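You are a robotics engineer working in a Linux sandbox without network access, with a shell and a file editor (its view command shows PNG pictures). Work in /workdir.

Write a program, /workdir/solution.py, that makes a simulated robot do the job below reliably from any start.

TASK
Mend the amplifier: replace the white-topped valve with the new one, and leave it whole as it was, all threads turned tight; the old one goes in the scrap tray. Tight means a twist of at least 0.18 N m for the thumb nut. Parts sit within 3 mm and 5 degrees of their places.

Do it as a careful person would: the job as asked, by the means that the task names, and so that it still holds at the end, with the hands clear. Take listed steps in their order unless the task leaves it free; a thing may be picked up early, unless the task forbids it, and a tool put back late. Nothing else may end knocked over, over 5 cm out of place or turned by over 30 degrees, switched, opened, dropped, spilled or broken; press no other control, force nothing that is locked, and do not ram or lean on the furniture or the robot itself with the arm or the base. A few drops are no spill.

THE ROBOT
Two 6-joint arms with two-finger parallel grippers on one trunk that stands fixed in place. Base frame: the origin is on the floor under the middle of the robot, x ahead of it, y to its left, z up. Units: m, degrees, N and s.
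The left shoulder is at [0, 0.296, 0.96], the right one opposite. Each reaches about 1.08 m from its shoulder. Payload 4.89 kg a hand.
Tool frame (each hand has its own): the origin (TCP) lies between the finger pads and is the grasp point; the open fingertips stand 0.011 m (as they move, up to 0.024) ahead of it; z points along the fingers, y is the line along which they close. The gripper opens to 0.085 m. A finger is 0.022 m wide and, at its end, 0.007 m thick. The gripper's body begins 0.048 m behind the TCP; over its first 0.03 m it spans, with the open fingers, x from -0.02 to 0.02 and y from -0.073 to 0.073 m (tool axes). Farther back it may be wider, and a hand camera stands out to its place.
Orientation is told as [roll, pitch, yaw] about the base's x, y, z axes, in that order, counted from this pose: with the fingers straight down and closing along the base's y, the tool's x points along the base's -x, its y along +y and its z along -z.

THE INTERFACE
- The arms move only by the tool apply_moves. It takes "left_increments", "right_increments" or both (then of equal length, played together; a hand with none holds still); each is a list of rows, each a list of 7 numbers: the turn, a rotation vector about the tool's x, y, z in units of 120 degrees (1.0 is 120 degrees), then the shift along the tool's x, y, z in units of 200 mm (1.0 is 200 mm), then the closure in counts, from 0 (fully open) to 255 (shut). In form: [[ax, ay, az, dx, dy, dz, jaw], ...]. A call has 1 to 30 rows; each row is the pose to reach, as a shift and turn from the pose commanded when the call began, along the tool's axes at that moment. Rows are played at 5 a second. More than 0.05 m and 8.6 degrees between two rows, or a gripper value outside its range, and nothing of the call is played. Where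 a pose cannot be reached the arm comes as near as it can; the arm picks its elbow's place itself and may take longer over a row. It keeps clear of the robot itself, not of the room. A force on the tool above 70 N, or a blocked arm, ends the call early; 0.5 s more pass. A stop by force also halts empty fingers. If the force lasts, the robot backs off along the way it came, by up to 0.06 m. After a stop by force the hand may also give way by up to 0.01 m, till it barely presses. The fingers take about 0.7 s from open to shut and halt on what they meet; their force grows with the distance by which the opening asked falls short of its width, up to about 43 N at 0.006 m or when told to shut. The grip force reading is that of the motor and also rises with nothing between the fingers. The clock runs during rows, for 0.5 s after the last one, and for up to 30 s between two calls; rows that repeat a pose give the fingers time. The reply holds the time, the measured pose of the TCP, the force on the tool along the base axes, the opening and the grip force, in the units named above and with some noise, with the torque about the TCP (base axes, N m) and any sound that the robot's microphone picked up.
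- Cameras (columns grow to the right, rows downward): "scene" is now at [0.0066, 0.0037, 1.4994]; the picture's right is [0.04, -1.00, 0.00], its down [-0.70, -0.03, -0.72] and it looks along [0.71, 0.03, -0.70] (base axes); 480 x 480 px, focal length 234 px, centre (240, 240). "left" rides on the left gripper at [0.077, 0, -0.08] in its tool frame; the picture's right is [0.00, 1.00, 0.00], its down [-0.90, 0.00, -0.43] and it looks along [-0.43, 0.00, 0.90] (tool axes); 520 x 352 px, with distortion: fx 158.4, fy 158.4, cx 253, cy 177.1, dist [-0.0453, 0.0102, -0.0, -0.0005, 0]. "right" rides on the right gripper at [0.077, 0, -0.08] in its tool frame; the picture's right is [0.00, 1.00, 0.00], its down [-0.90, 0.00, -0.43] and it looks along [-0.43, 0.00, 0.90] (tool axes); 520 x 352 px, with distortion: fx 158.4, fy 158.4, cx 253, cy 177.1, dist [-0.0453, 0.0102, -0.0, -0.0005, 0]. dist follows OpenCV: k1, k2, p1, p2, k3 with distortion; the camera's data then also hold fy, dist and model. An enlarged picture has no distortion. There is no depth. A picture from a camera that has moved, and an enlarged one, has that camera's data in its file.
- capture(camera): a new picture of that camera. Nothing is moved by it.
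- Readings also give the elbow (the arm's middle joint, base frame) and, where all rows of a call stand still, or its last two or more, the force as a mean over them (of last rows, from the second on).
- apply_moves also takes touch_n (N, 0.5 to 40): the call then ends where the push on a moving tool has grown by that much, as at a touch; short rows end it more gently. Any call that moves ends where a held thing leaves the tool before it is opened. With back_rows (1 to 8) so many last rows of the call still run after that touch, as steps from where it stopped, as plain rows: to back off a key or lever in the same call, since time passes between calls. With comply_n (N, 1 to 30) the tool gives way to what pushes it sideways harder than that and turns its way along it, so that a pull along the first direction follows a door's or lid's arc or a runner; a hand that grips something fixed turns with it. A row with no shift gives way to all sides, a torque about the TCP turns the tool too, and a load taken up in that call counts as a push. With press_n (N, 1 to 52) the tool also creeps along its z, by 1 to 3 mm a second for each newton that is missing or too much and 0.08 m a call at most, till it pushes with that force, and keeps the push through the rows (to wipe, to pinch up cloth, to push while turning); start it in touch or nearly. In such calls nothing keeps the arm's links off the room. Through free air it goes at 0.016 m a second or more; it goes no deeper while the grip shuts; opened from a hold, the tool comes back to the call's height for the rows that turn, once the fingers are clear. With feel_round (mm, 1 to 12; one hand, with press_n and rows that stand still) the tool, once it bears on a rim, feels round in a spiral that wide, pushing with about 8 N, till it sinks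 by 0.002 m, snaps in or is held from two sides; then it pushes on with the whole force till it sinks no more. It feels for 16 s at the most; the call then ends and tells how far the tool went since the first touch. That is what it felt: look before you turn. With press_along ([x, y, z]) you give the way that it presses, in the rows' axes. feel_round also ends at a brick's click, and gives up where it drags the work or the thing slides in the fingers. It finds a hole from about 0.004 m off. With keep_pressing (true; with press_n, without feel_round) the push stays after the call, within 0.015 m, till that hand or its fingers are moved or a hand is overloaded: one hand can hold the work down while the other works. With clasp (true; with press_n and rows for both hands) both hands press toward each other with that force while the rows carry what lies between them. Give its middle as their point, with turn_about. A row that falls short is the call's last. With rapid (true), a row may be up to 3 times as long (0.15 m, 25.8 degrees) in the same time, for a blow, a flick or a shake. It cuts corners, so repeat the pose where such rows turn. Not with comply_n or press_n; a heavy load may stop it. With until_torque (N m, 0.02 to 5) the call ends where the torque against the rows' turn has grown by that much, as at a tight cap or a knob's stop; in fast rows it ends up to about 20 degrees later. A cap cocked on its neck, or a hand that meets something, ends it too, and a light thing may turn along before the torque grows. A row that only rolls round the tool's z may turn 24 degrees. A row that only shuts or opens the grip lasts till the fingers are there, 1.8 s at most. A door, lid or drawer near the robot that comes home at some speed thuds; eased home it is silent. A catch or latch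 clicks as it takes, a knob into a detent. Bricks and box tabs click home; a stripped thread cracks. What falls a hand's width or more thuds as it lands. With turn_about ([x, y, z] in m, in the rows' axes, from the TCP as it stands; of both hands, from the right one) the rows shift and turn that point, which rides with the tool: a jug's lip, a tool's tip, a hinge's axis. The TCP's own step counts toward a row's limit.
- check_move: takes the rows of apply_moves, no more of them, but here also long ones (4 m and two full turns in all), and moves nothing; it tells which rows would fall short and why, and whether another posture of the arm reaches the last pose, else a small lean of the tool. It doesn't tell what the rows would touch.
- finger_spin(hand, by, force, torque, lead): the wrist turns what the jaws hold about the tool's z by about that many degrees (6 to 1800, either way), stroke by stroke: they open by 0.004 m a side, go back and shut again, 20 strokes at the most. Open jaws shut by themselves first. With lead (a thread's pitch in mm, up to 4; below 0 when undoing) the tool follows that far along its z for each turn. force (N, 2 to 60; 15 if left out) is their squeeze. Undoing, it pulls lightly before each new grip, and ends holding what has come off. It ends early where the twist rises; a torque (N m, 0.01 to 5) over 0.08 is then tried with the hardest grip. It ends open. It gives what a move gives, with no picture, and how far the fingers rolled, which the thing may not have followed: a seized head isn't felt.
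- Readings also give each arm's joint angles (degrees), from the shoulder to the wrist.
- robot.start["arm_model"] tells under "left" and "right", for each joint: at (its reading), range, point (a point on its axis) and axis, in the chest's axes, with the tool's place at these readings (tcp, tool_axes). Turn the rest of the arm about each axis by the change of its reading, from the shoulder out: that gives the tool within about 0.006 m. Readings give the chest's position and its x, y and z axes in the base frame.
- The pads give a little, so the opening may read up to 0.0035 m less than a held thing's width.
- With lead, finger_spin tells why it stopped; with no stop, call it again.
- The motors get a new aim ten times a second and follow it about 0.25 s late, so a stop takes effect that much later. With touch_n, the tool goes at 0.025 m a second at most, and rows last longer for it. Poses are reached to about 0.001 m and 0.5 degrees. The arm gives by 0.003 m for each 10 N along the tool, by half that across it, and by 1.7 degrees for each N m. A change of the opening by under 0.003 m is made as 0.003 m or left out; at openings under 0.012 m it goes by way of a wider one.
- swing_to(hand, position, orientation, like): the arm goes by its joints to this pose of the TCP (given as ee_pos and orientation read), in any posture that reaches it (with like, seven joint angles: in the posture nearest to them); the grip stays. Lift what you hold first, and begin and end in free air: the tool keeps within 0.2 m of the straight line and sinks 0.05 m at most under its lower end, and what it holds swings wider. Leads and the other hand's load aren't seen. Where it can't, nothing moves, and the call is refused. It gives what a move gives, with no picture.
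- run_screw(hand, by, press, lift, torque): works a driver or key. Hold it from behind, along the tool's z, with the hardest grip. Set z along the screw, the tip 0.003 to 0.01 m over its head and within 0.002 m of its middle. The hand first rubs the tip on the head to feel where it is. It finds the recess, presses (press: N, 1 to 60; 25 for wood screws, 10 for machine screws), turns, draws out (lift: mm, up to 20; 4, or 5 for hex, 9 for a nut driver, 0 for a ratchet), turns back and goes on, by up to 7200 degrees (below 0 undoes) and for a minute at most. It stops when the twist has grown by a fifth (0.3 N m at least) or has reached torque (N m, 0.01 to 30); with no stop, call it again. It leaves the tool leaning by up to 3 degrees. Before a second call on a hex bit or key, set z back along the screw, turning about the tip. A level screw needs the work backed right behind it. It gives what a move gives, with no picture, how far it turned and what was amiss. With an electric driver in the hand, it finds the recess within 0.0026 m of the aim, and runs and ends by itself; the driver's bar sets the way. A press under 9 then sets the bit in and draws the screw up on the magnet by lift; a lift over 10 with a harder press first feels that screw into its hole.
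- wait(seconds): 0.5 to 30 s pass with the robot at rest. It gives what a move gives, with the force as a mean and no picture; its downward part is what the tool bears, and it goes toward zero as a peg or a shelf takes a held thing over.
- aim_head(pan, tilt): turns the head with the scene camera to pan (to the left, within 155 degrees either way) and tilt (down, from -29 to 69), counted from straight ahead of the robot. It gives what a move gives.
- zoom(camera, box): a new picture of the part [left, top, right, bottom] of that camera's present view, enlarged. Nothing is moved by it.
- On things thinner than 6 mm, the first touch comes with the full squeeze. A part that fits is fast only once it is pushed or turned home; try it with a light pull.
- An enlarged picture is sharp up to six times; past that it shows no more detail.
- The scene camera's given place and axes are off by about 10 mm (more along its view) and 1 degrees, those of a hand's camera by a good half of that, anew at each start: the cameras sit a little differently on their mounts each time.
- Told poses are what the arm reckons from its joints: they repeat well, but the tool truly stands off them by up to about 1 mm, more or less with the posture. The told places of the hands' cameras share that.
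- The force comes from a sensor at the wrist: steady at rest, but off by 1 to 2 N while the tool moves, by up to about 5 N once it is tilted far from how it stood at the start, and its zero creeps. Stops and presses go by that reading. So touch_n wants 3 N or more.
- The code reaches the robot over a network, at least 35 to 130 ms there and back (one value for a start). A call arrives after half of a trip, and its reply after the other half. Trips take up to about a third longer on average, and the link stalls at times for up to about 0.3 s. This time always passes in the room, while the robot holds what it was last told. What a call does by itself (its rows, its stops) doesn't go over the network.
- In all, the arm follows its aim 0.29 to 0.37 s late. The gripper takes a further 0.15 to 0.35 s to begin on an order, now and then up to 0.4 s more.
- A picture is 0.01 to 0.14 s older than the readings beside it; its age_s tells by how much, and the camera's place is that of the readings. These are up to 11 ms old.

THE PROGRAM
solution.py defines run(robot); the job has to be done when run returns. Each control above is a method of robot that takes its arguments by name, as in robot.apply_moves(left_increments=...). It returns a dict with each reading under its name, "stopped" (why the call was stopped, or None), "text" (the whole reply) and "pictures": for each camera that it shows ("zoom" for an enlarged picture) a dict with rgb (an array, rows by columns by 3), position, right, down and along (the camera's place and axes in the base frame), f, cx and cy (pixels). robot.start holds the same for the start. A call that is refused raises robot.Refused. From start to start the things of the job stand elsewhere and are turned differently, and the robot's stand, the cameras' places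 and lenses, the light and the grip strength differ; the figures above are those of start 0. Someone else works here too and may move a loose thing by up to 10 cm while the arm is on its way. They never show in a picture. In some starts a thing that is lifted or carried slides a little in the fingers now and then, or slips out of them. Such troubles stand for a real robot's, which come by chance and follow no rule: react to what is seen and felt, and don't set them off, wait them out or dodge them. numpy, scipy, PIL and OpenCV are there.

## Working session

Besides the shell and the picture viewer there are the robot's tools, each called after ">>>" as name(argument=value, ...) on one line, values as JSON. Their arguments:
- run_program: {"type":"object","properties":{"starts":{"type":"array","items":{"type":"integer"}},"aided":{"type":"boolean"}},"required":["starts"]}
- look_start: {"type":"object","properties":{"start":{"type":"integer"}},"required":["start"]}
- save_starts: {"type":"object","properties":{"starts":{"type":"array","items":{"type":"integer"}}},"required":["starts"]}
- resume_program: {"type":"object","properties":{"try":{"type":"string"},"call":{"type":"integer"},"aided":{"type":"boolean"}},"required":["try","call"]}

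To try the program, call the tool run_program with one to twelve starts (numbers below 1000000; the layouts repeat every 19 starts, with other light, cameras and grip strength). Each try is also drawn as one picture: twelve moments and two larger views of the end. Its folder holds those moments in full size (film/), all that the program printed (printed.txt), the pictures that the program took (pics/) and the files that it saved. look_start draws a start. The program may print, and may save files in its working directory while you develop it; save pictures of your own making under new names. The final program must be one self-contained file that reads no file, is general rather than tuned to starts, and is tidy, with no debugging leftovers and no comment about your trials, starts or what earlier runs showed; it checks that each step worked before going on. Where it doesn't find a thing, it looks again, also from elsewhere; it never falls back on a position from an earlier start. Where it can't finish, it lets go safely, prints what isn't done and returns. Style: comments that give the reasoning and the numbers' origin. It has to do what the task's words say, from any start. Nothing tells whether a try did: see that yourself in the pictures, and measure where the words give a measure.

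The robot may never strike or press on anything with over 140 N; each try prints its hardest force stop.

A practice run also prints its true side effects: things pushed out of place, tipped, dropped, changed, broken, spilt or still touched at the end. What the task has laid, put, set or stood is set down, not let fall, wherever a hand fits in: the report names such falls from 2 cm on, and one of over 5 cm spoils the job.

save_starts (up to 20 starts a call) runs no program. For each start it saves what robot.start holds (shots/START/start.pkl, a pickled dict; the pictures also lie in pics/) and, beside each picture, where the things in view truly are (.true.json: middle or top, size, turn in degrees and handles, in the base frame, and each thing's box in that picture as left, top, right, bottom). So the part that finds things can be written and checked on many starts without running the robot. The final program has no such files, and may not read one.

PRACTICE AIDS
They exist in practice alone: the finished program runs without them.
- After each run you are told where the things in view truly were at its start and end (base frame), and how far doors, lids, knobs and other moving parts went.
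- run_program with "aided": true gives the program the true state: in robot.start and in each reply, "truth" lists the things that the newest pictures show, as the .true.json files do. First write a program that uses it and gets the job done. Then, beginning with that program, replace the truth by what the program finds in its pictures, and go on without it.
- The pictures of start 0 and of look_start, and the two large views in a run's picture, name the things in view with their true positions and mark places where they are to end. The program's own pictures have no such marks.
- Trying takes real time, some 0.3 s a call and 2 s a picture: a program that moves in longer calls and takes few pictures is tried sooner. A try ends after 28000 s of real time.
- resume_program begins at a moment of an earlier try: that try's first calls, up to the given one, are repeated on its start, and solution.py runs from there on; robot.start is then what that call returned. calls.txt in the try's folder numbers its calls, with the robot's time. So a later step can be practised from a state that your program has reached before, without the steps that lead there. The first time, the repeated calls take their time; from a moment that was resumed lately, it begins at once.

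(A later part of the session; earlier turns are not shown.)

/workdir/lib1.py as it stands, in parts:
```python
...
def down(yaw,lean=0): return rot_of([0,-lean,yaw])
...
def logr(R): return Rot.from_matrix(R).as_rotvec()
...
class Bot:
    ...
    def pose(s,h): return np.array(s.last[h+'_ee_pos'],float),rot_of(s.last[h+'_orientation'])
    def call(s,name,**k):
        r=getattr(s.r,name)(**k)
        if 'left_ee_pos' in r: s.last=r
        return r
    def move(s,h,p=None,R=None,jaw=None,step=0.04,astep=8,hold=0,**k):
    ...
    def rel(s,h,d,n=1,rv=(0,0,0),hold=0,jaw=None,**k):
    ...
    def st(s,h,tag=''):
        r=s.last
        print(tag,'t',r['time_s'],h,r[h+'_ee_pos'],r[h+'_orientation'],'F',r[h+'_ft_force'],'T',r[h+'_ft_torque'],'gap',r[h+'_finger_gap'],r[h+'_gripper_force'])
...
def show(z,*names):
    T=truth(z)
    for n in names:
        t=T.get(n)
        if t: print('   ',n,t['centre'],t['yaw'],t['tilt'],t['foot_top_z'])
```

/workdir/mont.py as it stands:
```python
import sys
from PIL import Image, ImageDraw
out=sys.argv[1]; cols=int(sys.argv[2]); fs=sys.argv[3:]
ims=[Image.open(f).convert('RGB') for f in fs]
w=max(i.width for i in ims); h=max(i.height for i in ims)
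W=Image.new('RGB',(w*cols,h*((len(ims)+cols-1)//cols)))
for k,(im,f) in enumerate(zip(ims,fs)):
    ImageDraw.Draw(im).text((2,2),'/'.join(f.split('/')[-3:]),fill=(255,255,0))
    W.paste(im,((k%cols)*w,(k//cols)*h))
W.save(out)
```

View /workdir/v/a.png

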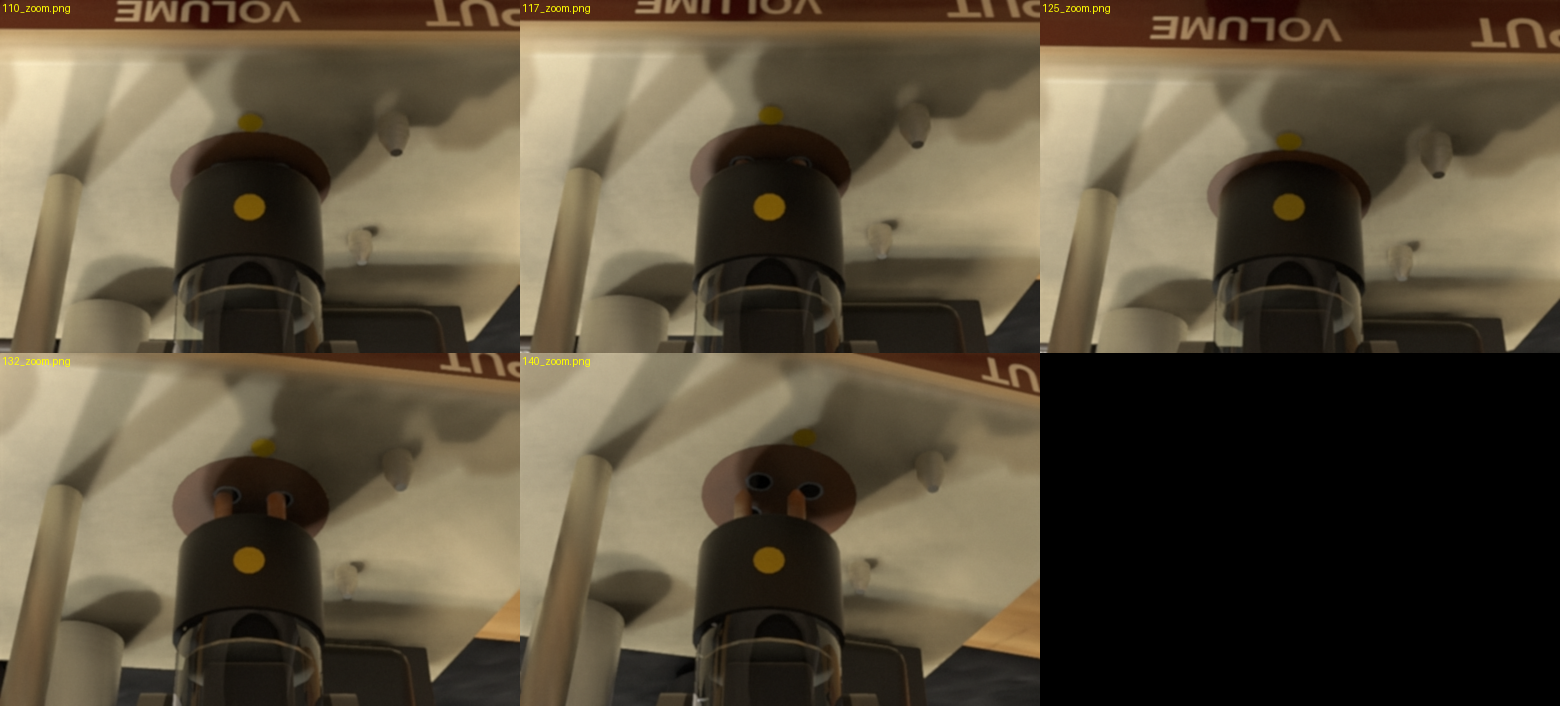

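```bash
cd /workdir; cat >> lib1.py <<'EOF'
def sweep(b,h,a,c,n,**k):
    """a,c = (x,y,z,yaw,lean) of grip point"""
    a=np.array(a,float);c=np.array(c,float)
    p0,Ra=b.pose(h); rows=[]
    for i in range(1,n+1):
        s=a+(c-a)*i/n; R=down(s[3],s[4]); p=s[:3]-0.01*R[:,2]
        rv=logr(Ra.T@R)
        rows.append([float(x) for x in [*(np.degrees(rv)/120),*(Ra.T@(p-p0)/0.2),b.jaw[h]]])
    r=b.call('apply_moves',**{h+'_increments':rows},**k)
    extra=[l[:150] for l in r['text'].split('\n') if not l.startswith(('time_s','left','right','chest','head'))]
    if extra: print('  >>',extra)
    return r
def gp(b,h,s,**k):
    R=down(s[3],s[4]); return b.move(h,np.array(s[:3])-0.01*R[:,2],R,**k)
EOF
cat > ex6.py <<'EOF'
def run(robot):
    b=Bot(robot); h='left'; b.jaw[h]=185
    A=(0.73,-0.127,1.06,3,35); B=(0.72,0.05,1.06,-70,0); C=(0.762,0.1535,0.96,-161,-52)
    gp(b,h,A)
    sweep(b,h,A,B,11); b.st(h,'B')
    z=robot.zoom(camera='scene',box=[190,150,290,250])
    sweep(b,h,B,C,14); b.st(h,'C'); print(b.last['left_joint angles'])
    z=robot.zoom(camera=h,box=[150,130,360,300]); show(z,'white-topped valve')
    gp(b,h,(0.762,0.1535,0.89,-161,-52))
    b.rel(h,[0,0,-0.03],n=15,touch_n=3); b.st(h,'touch')
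    z=robot.zoom(camera=h,box=[150,130,360,300]); show(z,'white-topped valve','scrap tray')
    b.rel(h,[0,0,0],jaw=135,hold=3); b.st(h,'open')
    b.rel(h,[0,0,0.1],n=5)
    z=robot.zoom(camera=h,box=[150,130,360,300]); show(z,'white-topped valve','scrap tray')
    C2=(0.762,0.1535,1.0,-161,-52); B2=(0.72,0.1,1.08,-80,0); D=(0.66,0.032,1.02,-23,35)
    gp(b,h,C2); sweep(b,h,C2,B2,14); sweep(b,h,B2,D,10,); b.st(h,'D')
    z=robot.zoom(camera=h,box=[150,100,360,270]); show(z,'new valve')
    n=np.array([0.702,0.025,0.922]); R=down(-23,35)
    gp(b,h,(*(n-0.05*R[:,2]),-23,35),jaw=115)
    z=robot.zoom(camera=h,box=[190,120,320,250]); show(z,'new valve')
    gp(b,h,(*n,-23,35),step=0.01)
    b.rel(h,[0,0,0],jaw=185,hold=4); b.st(h,'grip')
    for i in range(3):
        b.rel(h,[0,0,0.004],n=2,hold=2); b.st(h,'pull')
    b.rel(h,[0,0,0.02],n=4)
    z=robot.zoom(camera=h,box=[190,100,320,230]); show(z,'new valve','valve holder')
    gp(b,h,(0.702,0.025,1.04,-23,35))
    gp(b,h,(0.73,-0.127,1.04,-12,35))
    z=robot.zoom(camera='scene',box=[215,195,275,255])
    gp(b,h,(0.73,-0.127,0.975,-12,35),step=0.02)
    z=robot.zoom(camera=h,box=[190,110,320,200]); show(z,'new valve')
    b.rel(h,[0,0,0],hold=9,press_n=22,press_along=[float(x) for x in b.pose(h)[1].T@[0,0,-1]]); b.st(h,'press')
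    z=robot.zoom(camera=h,box=[190,110,320,200]); show(z,'new valve')
EOF
cat lib1.py ex6.py > solution.py
```

```text
(no output)
```

>>> resume_program(try="runs/006_start0", call=85, aided=true)

```text
start 0: the program ran to its end; ended at 412 s after 31 calls; force stops 0; side effects: va new is still touched; picture: runs/008_start0/film.png
truly, at the start (base frame, m): guitar amplifier middle [0.753, -0.169, 0.926], turned -87.0 degrees; valve cage middle [0.732, -0.17, 0.948], turned -87.0 degrees; brown output valve middle [0.734, -0.213, 0.934], turned -87.0 degrees; new valve middle [0.702, 0.025, 0.904], turned -98.0 degrees; thumb nut middle [0.732, -0.17, 0.998], turned -87.0 degrees; white-topped valve middle [0.73, -0.127, 0.937], turned -87.0 degrees; scrap top [0.781, 0.16, 0.854], turned -71.0 degrees
truly, at the end (base frame, m): guitar amplifier middle [0.753, -0.169, 0.926], turned -87.0 degrees; valve cage middle [0.699, -0.46, 0.893], turned -87.0 degrees; brown output valve middle [0.734, -0.213, 0.934], turned -87.0 degrees; new valve middle [0.73, -0.127, 0.937], turned -87.0 degrees; thumb nut middle [0.7, -0.35, 0.857], turned -129.0 degrees; white-topped valve middle [0.777, 0.159, 0.87], turned 109.0 degrees; scrap top [0.781, 0.16, 0.854], turned -71.0 degrees; valve holder middle [0.702, 0.025, 0.861], turned -98.0 degrees; offcut dish middle [0.955, -0.08, 0.871], turned -90.0 degrees; guitar tuner middle [0.95, -0.28, 0.865], turned -90.0 degrees; scrap tray middle [0.781, 0.16, 0.865], turned -71.0 degrees; guitar pick middle [0.909, -0.376, 0.857], turned -70.0 degrees; guitar pick middle [0.939, -0.406, 0.857], turned -30.0 degrees; fret wire box middle [0.99, 0.13, 0.863], turned -93.0 degrees
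truly, parts that move: d string tuning key turns from -3600 (shut) to 1080 (open) degrees: 0 at the start, 0 to 0 on the way, 0 at the end; a string tuning key turns from -3600 (shut) to 1080 (open) degrees: 0 at the start, 0 to 0 on the way, 0 at the end
B t 376.0 left [0.7206, 0.0505, 1.0701] [-0.3, -0.2, -70.1] F [0.2, 0.1, -0.3] T [-0.01, 0.01, 0.0] gap 0.03 36.7
C t 379.5 left [0.7547, 0.1517, 0.9664] [-0.5, 52.1, -161.5] F [-1.1, -0.2, -1.3] T [0.02, -0.22, 0.0] gap 0.03 37.4
[20.1, 34.2, 0.0, 98.7, 177.8, 120.0, -153.8]
    white-topped valve [0.779, 0.159, 0.958] 109.0 88 [0.94, 0.976]
  >> ["stopped in row 11 (left hand): the force on the tool changed by as much as was asked; the commanded pose now lies on the row's line, as far along as the tool got"]
touch t 383.4 left [0.755, 0.1507, 0.8796] [0.6, 52.3, -160.7] F [-1.6, -0.7, 0.6] T [0.08, -0.3, 0.03] gap 0.03 36.7
    white-topped valve [0.779, 0.158, 0.871] 109.0 88 [0.853, 0.889]
    scrap tray [0.781, 0.16, 0.865] -71.0 0 [0.85, 0.88]
open t 385.3 left [0.7549, 0.1507, 0.8794] [0.6, 52.3, -160.7] F [-1.7, -0.6, -0.6] T [0.05, -0.22, 0.03] gap 0.0404 0.1
    white-topped valve [0.777, 0.159, 0.87] 109.0 91 [0.851, 0.889]
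    scrap tray [0.781, 0.16, 0.865] -71.0 0 [0.85, 0.88]
D t 394.0 left [0.6545, 0.0347, 1.0287] [-0.2, -35.2, -22.8] F [-0.5, 0.3, 0.2] T [-0.03, -0.04, 0.01] gap 0.0404 0.0
    new valve [0.702, 0.025, 0.904] -98.0 0 [0.858, 0.95]
    new valve [0.702, 0.025, 0.904] -98.0 0 [0.858, 0.95]
grip t 399.3 left [0.697, 0.0273, 0.9295] [-0.2, -35.0, -23.3] F [-1.3, -0.1, 0.0] T [-0.03, -0.16, 0.04] gap 0.0291 32.8
pull t 400.8 left [0.6971, 0.0273, 0.9331] [-0.2, -35.0, -23.3] F [-0.9, 0.7, 0.0] T [-0.08, -0.07, -0.04] gap 0.0291 32.5
pull t 402.2 left [0.6969, 0.0268, 0.9381] [-0.2, -35.0, -23.3] F [-0.8, 0.4, -0.5] T [-0.06, -0.11, -0.01] gap 0.0291 33.0
pull t 403.7 left [0.6968, 0.0271, 0.9417] [-0.2, -35.0, -23.3] F [-0.7, 0.3, -0.3] T [-0.05, -0.08, -0.02] gap 0.0291 32.5
    new valve [0.702, 0.024, 0.936] -99.0 0 [0.89, 0.982]
    valve holder [0.702, 0.025, 0.861] -98.0 0 [0.85, 0.872]
    new valve [0.73, -0.127, 0.957] -87.0 0 [0.911, 1.004]
  >> ['heard: snap']
press t 412.2 left [0.7247, -0.125, 0.9625] [-0.2, -35.6, -11.6] F [-2.8, 4.1, 19.1] T [0.11, -0.08, 0.06] gap 0.0291 32.5
    new valve [0.73, -0.127, 0.937] -87.0 0 [0.891, 0.983]
```

```bash
cd /workdir; cat runs/008*/printed.txt | cut -c1-150; cd runs/008_start0/pics; python3 ../../../mont.py /workdir/v/a.png 4 $(ls *zoom.png | tail -12)
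```

```text
B t 376.0 left [0.7206, 0.0505, 1.0701] [-0.3, -0.2, -70.1] F [0.2, 0.1, -0.3] T [-0.01, 0.01, 0.0] gap 0.03 36.7
C t 379.5 left [0.7547, 0.1517, 0.9664] [-0.5, 52.1, -161.5] F [-1.1, -0.2, -1.3] T [0.02, -0.22, 0.0] gap 0.03 37.4
[20.1, 34.2, 0.0, 98.7, 177.8, 120.0, -153.8]
    white-topped valve [0.779, 0.159, 0.958] 109.0 88 [0.94, 0.976]
  >> ["stopped in row 11 (left hand): the force on the tool changed by as much as was asked; the commanded pose now lies on the row's line, as far alo
touch t 383.4 left [0.755, 0.1507, 0.8796] [0.6, 52.3, -160.7] F [-1.6, -0.7, 0.6] T [0.08, -0.3, 0.03] gap 0.03 36.7
    white-topped valve [0.779, 0.158, 0.871] 109.0 88 [0.853, 0.889]
    scrap tray [0.781, 0.16, 0.865] -71.0 0 [0.85, 0.88]
open t 385.3 left [0.7549, 0.1507, 0.8794] [0.6, 52.3, -160.7] F [-1.7, -0.6, -0.6] T [0.05, -0.22, 0.03] gap 0.0404 0.1
    white-topped valve [0.777, 0.159, 0.87] 109.0 91 [0.851, 0.889]
    scrap tray [0.781, 0.16, 0.865] -71.0 0 [0.85, 0.88]
D t 394.0 left [0.6545, 0.0347, 1.0287] [-0.2, -35.2, -22.8] F [-0.5, 0.3, 0.2] T [-0.03, -0.04, 0.01] gap 0.0404 0.0
    new valve [0.702, 0.025, 0.904] -98.0 0 [0.858, 0.95]
    new valve [0.702, 0.025, 0.904] -98.0 0 [0.858, 0.95]
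grip t 399.3 left [0.697, 0.0273, 0.9295] [-0.2, -35.0, -23.3] F [-1.3, -0.1, 0.0] T [-0.03, -0.16, 0.04] gap 0.0291 32.8
pull t 400.8 left [0.6971, 0.0273, 0.9331] [-0.2, -35.0, -23.3] F [-0.9, 0.7, 0.0] T [-0.08, -0.07, -0.04] gap 0.0291 32.5
pull t 402.2 left [0.6969, 0.0268, 0.9381] [-0.2, -35.0, -23.3] F [-0.8, 0.4, -0.5] T [-0.06, -0.11, -0.01] gap 0.0291 33.0
pull t 403.7 left [0.6968, 0.0271, 0.9417] [-0.2, -35.0, -23.3] F [-0.7, 0.3, -0.3] T [-0.05, -0.08, -0.02] gap 0.0291 32.5
    new valve [0.702, 0.024, 0.936] -99.0 0 [0.89, 0.982]
    valve holder [0.702, 0.025, 0.861] -98.0 0 [0.85, 0.872]
    new valve [0.73, -0.127, 0.957] -87.0 0 [0.911, 1.004]
  >> ['heard: snap']
press t 412.2 left [0.7247, -0.125, 0.9625] [-0.2, -35.6, -11.6] F [-2.8, 4.1, 19.1] T [0.11, -0.08, 0.06] gap 0.0291 32.5
    new valve [0.73, -0.127, 0.937] -87.0 0 [0.891, 0.983]
```

View /workdir/v/a.png

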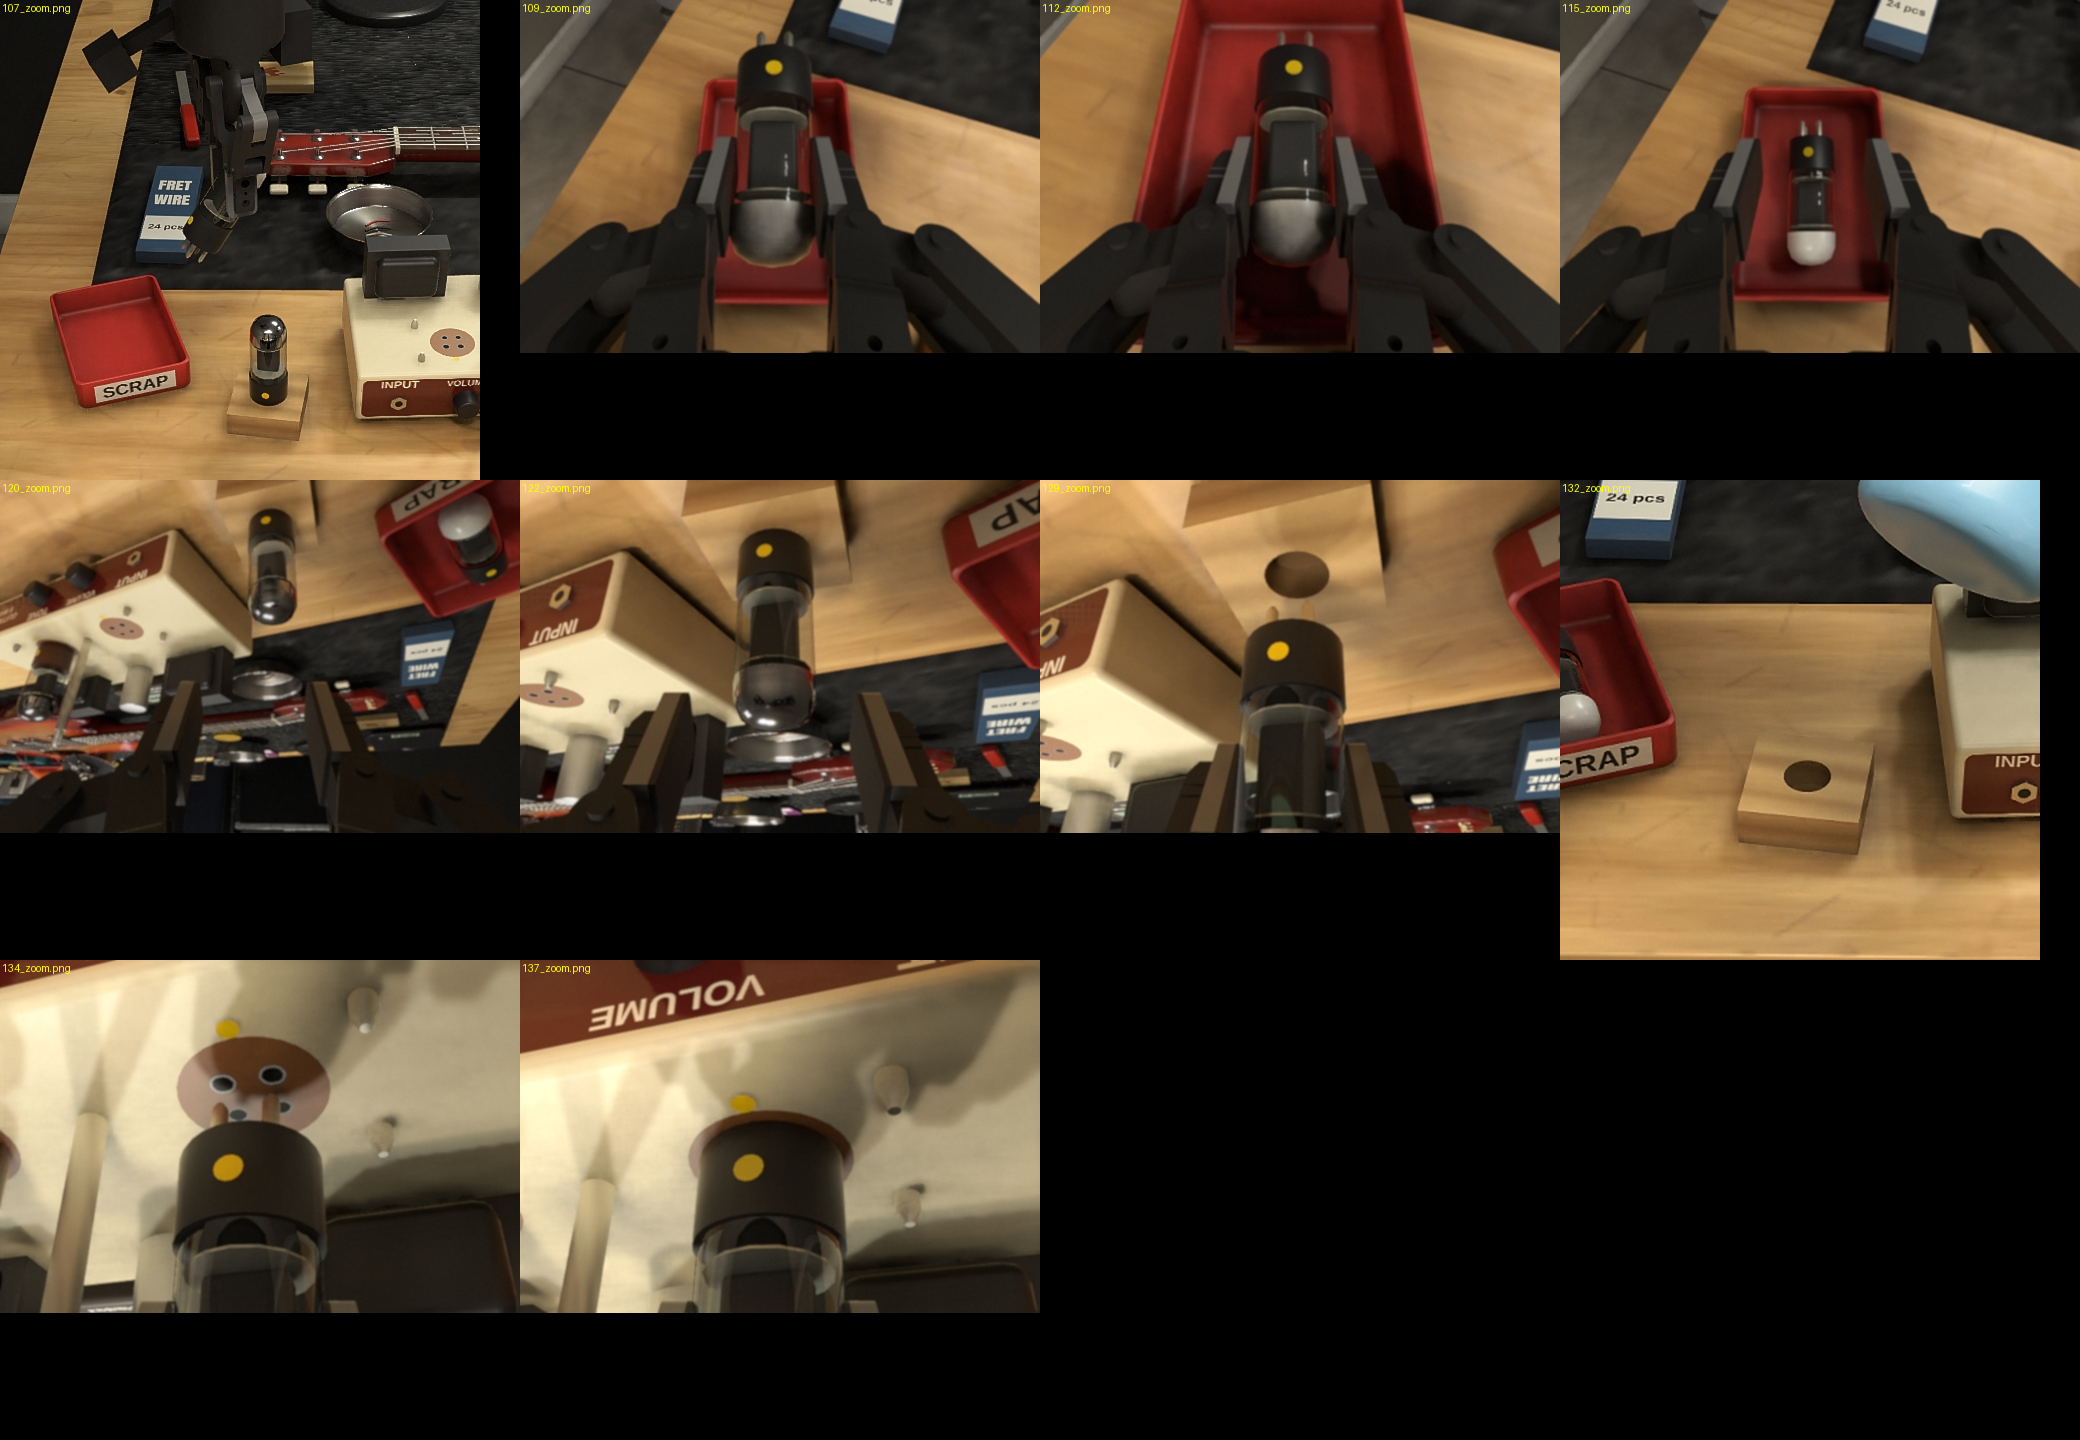

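```bash
cd /workdir; tail -3 runs/008_start0/calls.txt; cat > ex7.py <<'EOF'
def run(robot):
    b=Bot(robot); h='left'
    b.rel(h,[0,0,0],jaw=135,hold=3)
    R=b.pose(h)[1]; b.rel(h,-0.08*R[:,2],n=4)
    gp(b,h,(0.45,0.3,1.15,0,20))
    h='right'
    b.move(h,[0.699,-0.46,1.05],down(93),jaw=20)
    b.move(h,[0.699,-0.46,0.939],step=0.02)
    b.move(h,jaw=110,hold=4); b.st(h,'grip')
    b.move(h,[0.699,-0.46,1.11])
    b.move(h,[0.7325,-0.17,1.11],down(93))
    z=robot.zoom(camera=h,box=[130,150,380,320]); show(z,'valve cage')
    for dx,dy,dyaw in ((0.002,0,0),(0,0.003,0),(0,0,3),(0,0,0)):
        print('--',dx,dy,dyaw)
        b.move(h,[0.7325+dx,-0.17+dy,1.02],down(93+dyaw),step=0.02); b.st(h,'above')
        b.rel(h,[0,0,-0.035],n=20,touch_n=4); b.st(h,'touch')
        z=robot.zoom(camera=h,box=[190,200,320,290]); show(z,'valve cage')
        b.rel(h,[0,0,0],hold=9,press_n=8); b.st(h,'press')
        z=robot.zoom(camera=h,box=[190,200,320,290]); show(z,'valve cage')
        if (dx,dy,dyaw)!=(0,0,0): b.rel(h,[0,0,0.025],n=5)
    b.rel(h,[0,0,0],jaw=20,hold=3)
    b.move(h,[0.7325,-0.17,1.07])
    b.move(h,[0.70,-0.35,1.07],down(0),jaw=120)
    b.move(h,[0.70,-0.35,0.92]);
    z=robot.zoom(camera=h,box=[190,150,320,240]); show(z,'valve cage','thumb nut')
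    b.move(h,[0.70,-0.35,0.877],step=0.01);
    b.move(h,jaw=195,hold=4); b.st(h,'grip')
    z=robot.zoom(camera=h,box=[190,180,320,270]); show(z,'valve cage','thumb nut')
    b.move(h,[0.70,-0.35,1.05])
    b.move(h,[0.7322,-0.1695,1.05])
    b.move(h,[0.7322,-0.1695,1.035]); b.st(h,'above')
    z=robot.zoom(camera=h,box=[190,180,320,270]); show(z,'valve cage','thumb nut')
    b.rel(h,[0,0,-0.02],n=15,touch_n=3); b.st(h,'touch')
    z=robot.zoom(camera=h,box=[190,180,320,270]); show(z,'valve cage','thumb nut')
EOF
cat lib1.py ex7.py > solution.py
```

```text
114 409.6 s zoom
115 412.2 s apply_moves
116 412.3 s zoom
```

>>> resume_program(try="runs/008_start0", call=115, aided=true)

```text
start 0: the program ran to its end; ended at 492 s after 46 calls; force stops 0; side effects: va nut is still touched; picture: runs/009_start0/film.png
truly, at the start (base frame, m): guitar amplifier middle [0.753, -0.169, 0.926], turned -87.0 degrees; valve cage middle [0.732, -0.17, 0.948], turned -87.0 degrees; brown output valve middle [0.734, -0.213, 0.934], turned -87.0 degrees; new valve middle [0.702, 0.025, 0.904], turned -98.0 degrees; thumb nut middle [0.732, -0.17, 0.998], turned -87.0 degrees; white-topped valve middle [0.73, -0.127, 0.937], turned -87.0 degrees; scrap top [0.781, 0.16, 0.854], turned -71.0 degrees
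truly, at the end (base frame, m): guitar amplifier middle [0.753, -0.169, 0.926], turned -87.0 degrees; valve cage middle [0.659, -0.503, 0.878], turned -116.0 degrees; brown output valve middle [0.734, -0.213, 0.934], turned -87.0 degrees; new valve middle [0.73, -0.127, 0.949], turned -87.0 degrees; thumb nut middle [0.734, -0.17, 1.009], turned -128.0 degrees; white-topped valve middle [0.777, 0.159, 0.87], turned 109.0 degrees; scrap top [0.781, 0.16, 0.854], turned -71.0 degrees; valve holder middle [0.702, 0.025, 0.861], turned -98.0 degrees; offcut dish middle [0.955, -0.08, 0.871], turned -90.0 degrees; guitar tuner middle [0.95, -0.28, 0.865], turned -90.0 degrees; guitar pick middle [0.909, -0.376, 0.857], turned -70.0 degrees; guitar pick middle [0.939, -0.406, 0.857], turned -30.0 degrees; scrap tray middle [0.781, 0.16, 0.865], turned -71.0 degrees; fret wire box middle [0.99, 0.13, 0.863], turned -93.0 degrees
truly, parts that move: a string tuning key turns from -3600 (shut) to 1080 (open) degrees: 0 at the start, 0 to 0 on the way, 0 at the end
.906]
-- 0 0.003 0
above t 445.4 right [0.732, -0.1675, 1.0198] [0.0, 0.2, 93.2] F [-1.0, -0.5, 0.2] T [0.05, -0.15, -0.01] gap 0.0484 0.1
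touch t 450.1 right [0.7325, -0.1674, 0.9849] [0.0, 0.2, 93.2] F [-1.1, -0.6, 0.4] T [0.07, -0.16, 0.0] gap 0.0484 0.1
    valve cage [0.659, -0.503, 0.878] -116.0 90 [0.85, 0.906]
press t 452.8 right [0.7324, -0.1674, 0.9546] [-0.1, 0.1, 93.2] F [-1.6, -0.2, 3.6] T [0.01, -0.23, 0.0] gap 0.0484 0.1
    valve cage [0.659, -0.503, 0.878] -116.0 90 [0.85, 0.906]
-- 0 0 3
above t 455.8 right [0.7326, -0.17, 1.02] [-0.1, -0.4, 95.8] F [-0.9, -0.3, -0.4] T [0.03, -0.13, -0.02] gap 0.0484 0.1
touch t 460.4 right [0.7327, -0.17, 0.9848] [-0.1, -0.4, 95.8] F [-1.2, -0.7, 0.0] T [0.1, -0.18, -0.01] gap 0.0484 0.1
    valve cage [0.659, -0.503, 0.878] -116.0 90 [0.85, 0.906]
press t 463.1 right [0.7328, -0.17, 0.9546] [-0.2, -0.4, 95.8] F [-0.7, -0.6, 4.0] T [0.06, -0.14, 0.02] gap 0.0484 0.1
    valve cage [0.659, -0.503, 0.878] -116.0 90 [0.85, 0.906]
-- 0 0 0
above t 466.1 right [0.7324, -0.17, 1.0195] [-0.2, 0.2, 93.2] F [-0.7, -0.4, -0.4] T [0.06, -0.09, -0.02] gap 0.0484 0.0
touch t 470.8 right [0.7326, -0.1701, 0.9851] [-0.1, 0.2, 93.2] F [-1.2, -0.3, 0.2] T [0.05, -0.17, 0.02] gap 0.0484 0.1
    valve cage [0.659, -0.503, 0.878] -116.0 90 [0.85, 0.906]
press t 473.5 right [0.7324, -0.1702, 0.9546] [-0.2, 0.2, 93.2] F [-1.1, -0.6, 5.2] T [0.07, -0.14, 0.01] gap 0.0484 0.2
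    valve cage [0.659, -0.503, 0.878] -116.0 90 [0.85, 0.906]
    valve cage [0.659, -0.503, 0.878] -116.0 90 [0.85, 0.906]
    thumb nut [0.7, -0.35, 0.857] -129.0 0 [0.85, 0.864]
grip t 485.9 right [0.6995, -0.35, 0.877] [0.2, 0.3, -0.2] F [-0.8, -0.2, 0.6] T [0.04, -0.12, 0.0] gap 0.026 31.8
    valve cage [0.659, -0.503, 0.878] -116.0 90 [0.85, 0.906]
    thumb nut [0.7, -0.351, 0.857] -128.0 1 [0.85, 0.865]
above t 490.2 right [0.7319, -0.1697, 1.0354] [0.2, 0.3, -0.2] F [-0.9, -0.3, -0.3] T [0.04, -0.12, 0.0] gap 0.026 32.0
    valve cage [0.659, -0.503, 0.878] -116.0 90 [0.85, 0.906]
    thumb nut [0.734, -0.17, 1.015] -128.0 1 [1.008, 1.023]
  >> ["stopped in row 7 (right hand): the force on the tool changed by as much as was asked; the commanded pose now lies on the row's line, as far along as the tool got"]
touch t 492.1 right [0.7322, -0.1695, 1.0287] [0.2, 0.3, -0.2] F [-1.0, -0.3, 0.5] T [0.04, -0.14, 0.01] gap 0.026 32.1
    valve cage [0.659, -0.503, 0.878] -116.0 90 [0.85, 0.906]
    thumb nut [0.734, -0.17, 1.009] -128.0 1 [1.002, 1.017]
```

```bash
cd /workdir; cat runs/009*/printed.txt | cut -c1-130 | head -30; cd runs/009_start0/pics; python3 ../../../mont.py /workdir/v/a.png 4 $(ls *zoom.png | tail -13)
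```

```text
grip t 429.4 right [0.6987, -0.4599, 0.9387] [-0.2, 0.2, 92.8] F [-1.1, -0.1, 0.1] T [-0.08, -0.2, 0.01] gap 0.056 42.2
  >> ['heard: thud', 'stopped in row 5 (right hand): the held thing left the tool; the commanded pose is now the measured one']
    valve cage [0.659, -0.503, 0.878] -116.0 90 [0.85, 0.906]
-- 0.002 0 0
above t 435.1 right [0.7354, -0.1704, 1.0197] [0.0, 0.2, 93.2] F [-1.2, -0.1, 0.1] T [0.01, -0.18, 0.0] gap 0.0484 0.1
touch t 439.7 right [0.7354, -0.1707, 0.9846] [0.0, 0.2, 93.2] F [-1.0, -0.5, 0.3] T [0.07, -0.15, 0.0] gap 0.0484 0.1
    valve cage [0.659, -0.503, 0.878] -116.0 90 [0.85, 0.906]
press t 442.4 right [0.7355, -0.1702, 0.9548] [-0.1, 0.1, 93.2] F [-1.2, -0.6, 6.2] T [0.06, -0.1, -0.02] gap 0.0484 0.0
    valve cage [0.659, -0.503, 0.878] -116.0 90 [0.85, 0.906]
-- 0 0.003 0
above t 445.4 right [0.732, -0.1675, 1.0198] [0.0, 0.2, 93.2] F [-1.0, -0.5, 0.2] T [0.05, -0.15, -0.01] gap 0.0484 0.1
touch t 450.1 right [0.7325, -0.1674, 0.9849] [0.0, 0.2, 93.2] F [-1.1, -0.6, 0.4] T [0.07, -0.16, 0.0] gap 0.0484 0.1
    valve cage [0.659, -0.503, 0.878] -116.0 90 [0.85, 0.906]
press t 452.8 right [0.7324, -0.1674, 0.9546] [-0.1, 0.1, 93.2] F [-1.6, -0.2, 3.6] T [0.01, -0.23, 0.0] gap 0.0484 0.1
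    valve cage [0.659, -0.503, 0.878] -116.0 90 [0.85, 0.906]
-- 0 0 3
above t 455.8 right [0.7326, -0.17, 1.02] [-0.1, -0.4, 95.8] F [-0.9, -0.3, -0.4] T [0.03, -0.13, -0.02] gap 0.0484 0.1
touch t 460.4 right [0.7327, -0.17, 0.9848] [-0.1, -0.4, 95.8] F [-1.2, -0.7, 0.0] T [0.1, -0.18, -0.01] gap 0.0484 0.1
    valve cage [0.659, -0.503, 0.878] -116.0 90 [0.85, 0.906]
press t 463.1 right [0.7328, -0.17, 0.9546] [-0.2, -0.4, 95.8] F [-0.7, -0.6, 4.0] T [0.06, -0.14, 0.02] gap 0.0484 0.1
    valve cage [0.659, -0.503, 0.878] -116.0 90 [0.85, 0.906]
-- 0 0 0
above t 466.1 right [0.7324, -0.17, 1.0195] [-0.2, 0.2, 93.2] F [-0.7, -0.4, -0.4] T [0.06, -0.09, -0.02] gap 0.0484 0.0
touch t 470.8 right [0.7326, -0.1701, 0.9851] [-0.1, 0.2, 93.2] F [-1.2, -0.3, 0.2] T [0.05, -0.17, 0.02] gap 0.0484 0.1
    valve cage [0.659, -0.503, 0.878] -116.0 90 [0.85, 0.906]
press t 473.5 right [0.7324, -0.1702, 0.9546] [-0.2, 0.2, 93.2] F [-1.1, -0.6, 5.2] T [0.07, -0.14, 0.01] gap 0.0484 0.2
    valve cage [0.659, -0.503, 0.878] -116.0 90 [0.85, 0.906]
    valve cage [0.659, -0.503, 0.878] -116.0 90 [0.85, 0.906]
    thumb nut [0.7, -0.35, 0.857] -129.0 0 [0.85, 0.864]
grip t 485.9 right [0.6995, -0.35, 0.877] [0.2, 0.3, -0.2] F [-0.8, -0.2, 0.6] T [0.04, -0.12, 0.0] gap 0.026 31.8
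```

View /workdir/v/a.png

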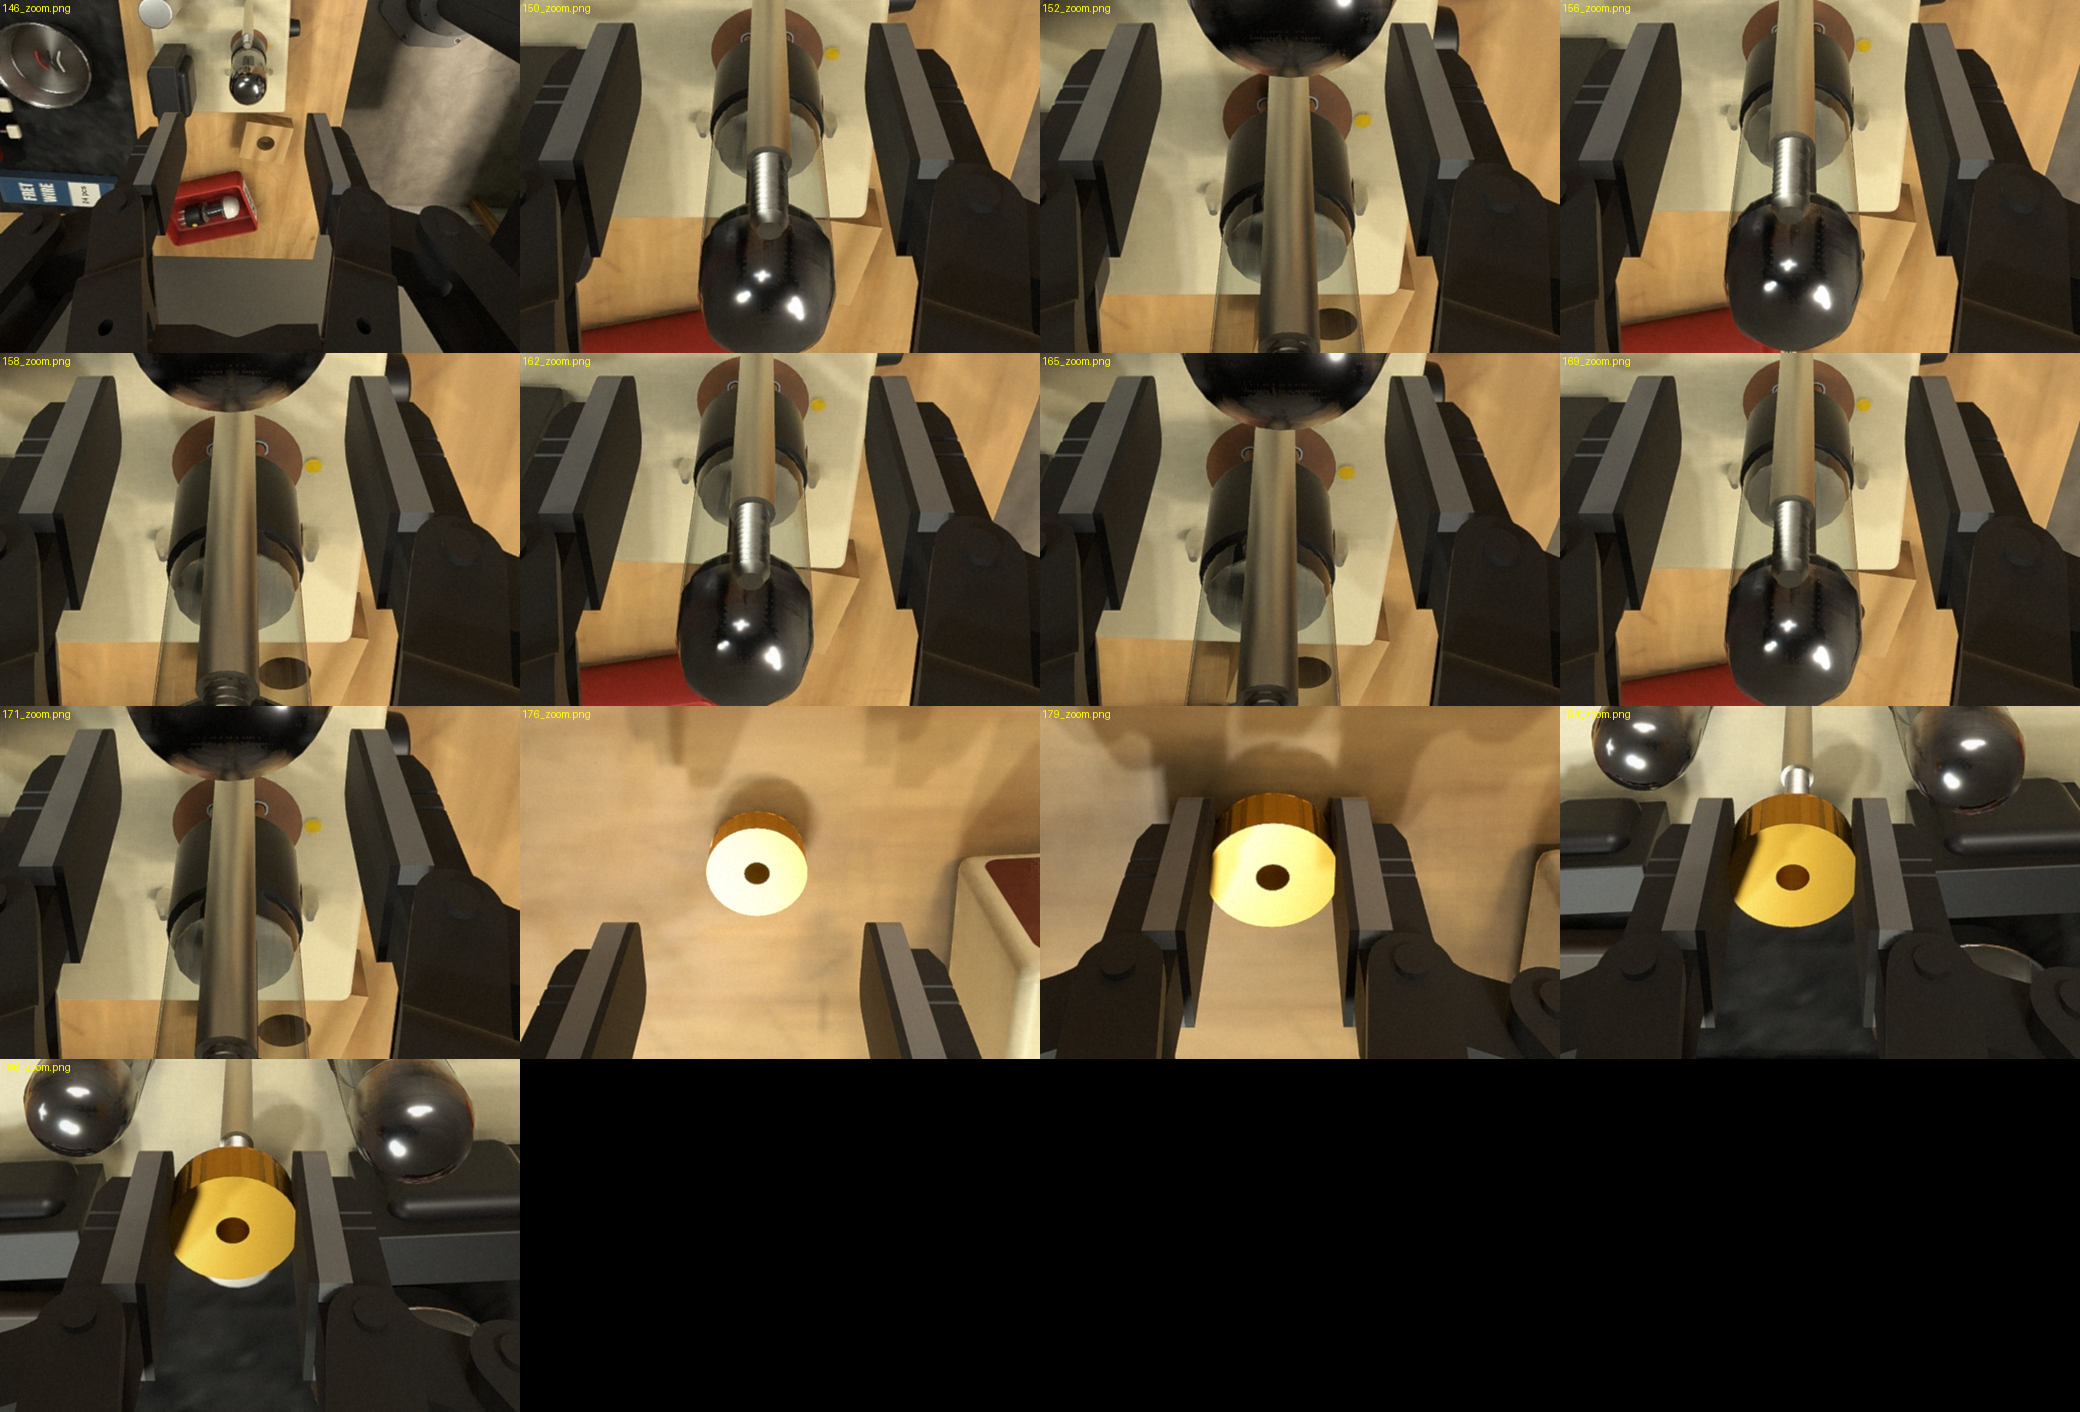

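```bash
cd /workdir; python3 - <<'EOF'
s=open('ex7.py').read()
s=s.replace("""    b.rel(h,[0,0,0],jaw=135,hold=3)
    R=b.pose(h)[1]; b.rel(h,-0.08*R[:,2],n=4)
""","""    b.st(h,'start'); show(robot.start,'new valve')
    b.rel(h,[0,0,0],jaw=135,hold=3); b.st(h,'opened')
    z=robot.zoom(camera=h,box=[190,110,320,200]); show(z,'new valve')
    R=b.pose(h)[1]; b.rel(h,-0.08*R[:,2],n=4)
    z=robot.zoom(camera=h,box=[190,110,320,200]); show(z,'new valve')
""")
s=s.replace("""    b.move(h,[0.699,-0.46,1.11])
    b.move(h,[0.7325,-0.17,1.11],down(93))""","""    b.move(h,[0.699,-0.46,1.11],step=0.015)
    b.move(h,[0.7325,-0.17,1.11],down(93),step=0.015)
    assert b.last['right_finger_gap']>0.052""")
s=s.replace("b.move(h,[0.70,-0.35,1.05])","b.move(h,[0.70,-0.35,1.05],step=0.015)").replace("b.move(h,[0.7322,-0.1695,1.05])","b.move(h,[0.7305,-0.1695,1.05],step=0.015)").replace("0.7322,-0.1695,1.035","0.7305,-0.1695,1.035")
open('ex7.py','w').write(s)
EOF
cat lib1.py ex7.py > solution.py
```

```text
(no output)
```

>>> resume_program(try="runs/008_start0", call=115, aided=true)

```text
start 0: the program crashed; ended at 436 s after 10 calls; force stops 0; side effects: none; picture: runs/010_start0/film.png
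truly, at the start (base frame, m): guitar amplifier middle [0.753, -0.169, 0.926], turned -87.0 degrees; valve cage middle [0.732, -0.17, 0.948], turned -87.0 degrees; brown output valve middle [0.734, -0.213, 0.934], turned -87.0 degrees; new valve middle [0.702, 0.025, 0.904], turned -98.0 degrees; thumb nut middle [0.732, -0.17, 0.998], turned -87.0 degrees; white-topped valve middle [0.73, -0.127, 0.937], turned -87.0 degrees; scrap top [0.781, 0.16, 0.854], turned -71.0 degrees
truly, at the end (base frame, m): guitar amplifier middle [0.753, -0.169, 0.926], turned -87.0 degrees; valve cage middle [0.705, -0.466, 0.893], turned -85.0 degrees; brown output valve middle [0.734, -0.213, 0.934], turned -87.0 degrees; new valve middle [0.73, -0.127, 0.949], turned -87.0 degrees; thumb nut middle [0.7, -0.35, 0.857], turned -129.0 degrees; white-topped valve middle [0.777, 0.159, 0.87], turned 109.0 degrees; scrap top [0.781, 0.16, 0.854], turned -71.0 degrees; valve holder middle [0.702, 0.025, 0.861], turned -98.0 degrees; offcut dish middle [0.955, -0.08, 0.871], turned -90.0 degrees; tuner power key middle [0.936, -0.315, 0.875], slid to -0.0 (shut 0.0, open 0.002); guitar tuner middle [0.95, -0.28, 0.865], turned -90.0 degrees; guitar pick middle [0.909, -0.376, 0.857], turned -70.0 degrees; low e string tuning key middle [1.019, -0.061, 0.872], turned to 0.0 degrees (shut -3600.0, open 1080.0); a string tuning key middle [1.019, -0.021, 0.872], turned to 0.0 degrees (shut -3600.0, open 1080.0); guitar pick middle [0.939, -0.406, 0.857], turned -30.0 degrees; d string tuning key middle [1.019, 0.019, 0.872], turned to 0.0 degrees (shut -3600.0, open 1080.0)
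truly, parts that move: d string tuning key turns from -3600 (shut) to 1080 (open) degrees: 0 at the start, 0 to 0 on the way, 0 at the end; a string tuning key turns from -3600 (shut) to 1080 (open) degrees: 0 at the start, 0 to 0 on the way, 0 at the end; tuner power key slides from 0 (shut) to 2 (open) mm: -0 at the start, -0 to -0 on the way, -0 at the end; low e string tuning key turns from -3600 (shut) to 1080 (open) degrees: 0 at the start, 0 to 0 on the way, 0 at the end
start t 413.8 left [0.7241, -0.1242, 0.9843] [-0.2, -35.7, -11.4] F [-3.7, 1.4, 22.0] T [0.03, -0.05, 0.2] gap 0.0291 39.3
    new valve [0.73, -0.126, 0.948] -89.0 0 [0.902, 0.994]
opened t 417.5 left [0.7239, -0.125, 0.9851] [-0.4, -35.2, -11.7] F [-1.1, 0.6, 0.0] T [-0.08, -0.14, -0.02] gap 0.04 0.2
    new valve [0.73, -0.127, 0.949] -87.0 0 [0.903, 0.995]
    new valve [0.73, -0.127, 0.949] -87.0 0 [0.903, 0.995]
grip t 429.7 right [0.6984, -0.4604, 0.939] [-0.1, 0.1, 93.0] F [-1.7, -0.5, 2.3] T [0.31, -0.05, 0.07] gap 0.056 42.4
  >> ['stopped in row 6 (right hand): the held thing left the tool; the commanded pose is now the measured one']
Traceback (most recent call last):
  File "solution.py", line 99, in run
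    assert b.last['right_finger_gap']>0.052
           ^^^^^^^^^^^^^^^^^^^^^^^^^^^^^^^^
AssertionError
```

```bash
cd /workdir; cat runs/010*/printed.txt | cut -c1-130 | head -20
```

```text
start t 413.8 left [0.7241, -0.1242, 0.9843] [-0.2, -35.7, -11.4] F [-3.7, 1.4, 22.0] T [0.03, -0.05, 0.2] gap 0.0291 39.3
    new valve [0.73, -0.126, 0.948] -89.0 0 [0.902, 0.994]
opened t 417.5 left [0.7239, -0.125, 0.9851] [-0.4, -35.2, -11.7] F [-1.1, 0.6, 0.0] T [-0.08, -0.14, -0.02] gap 0.04 0.2
    new valve [0.73, -0.127, 0.949] -87.0 0 [0.903, 0.995]
    new valve [0.73, -0.127, 0.949] -87.0 0 [0.903, 0.995]
grip t 429.7 right [0.6984, -0.4604, 0.939] [-0.1, 0.1, 93.0] F [-1.7, -0.5, 2.3] T [0.31, -0.05, 0.07] gap 0.056 42.4
  >> ['stopped in row 6 (right hand): the held thing left the tool; the commanded pose is now the measured one']
Traceback (most recent call last):
  File "solution.py", line 99, in run
    assert b.last['right_finger_gap']>0.052
           ^^^^^^^^^^^^^^^^^^^^^^^^^^^^^^^^
AssertionError
```

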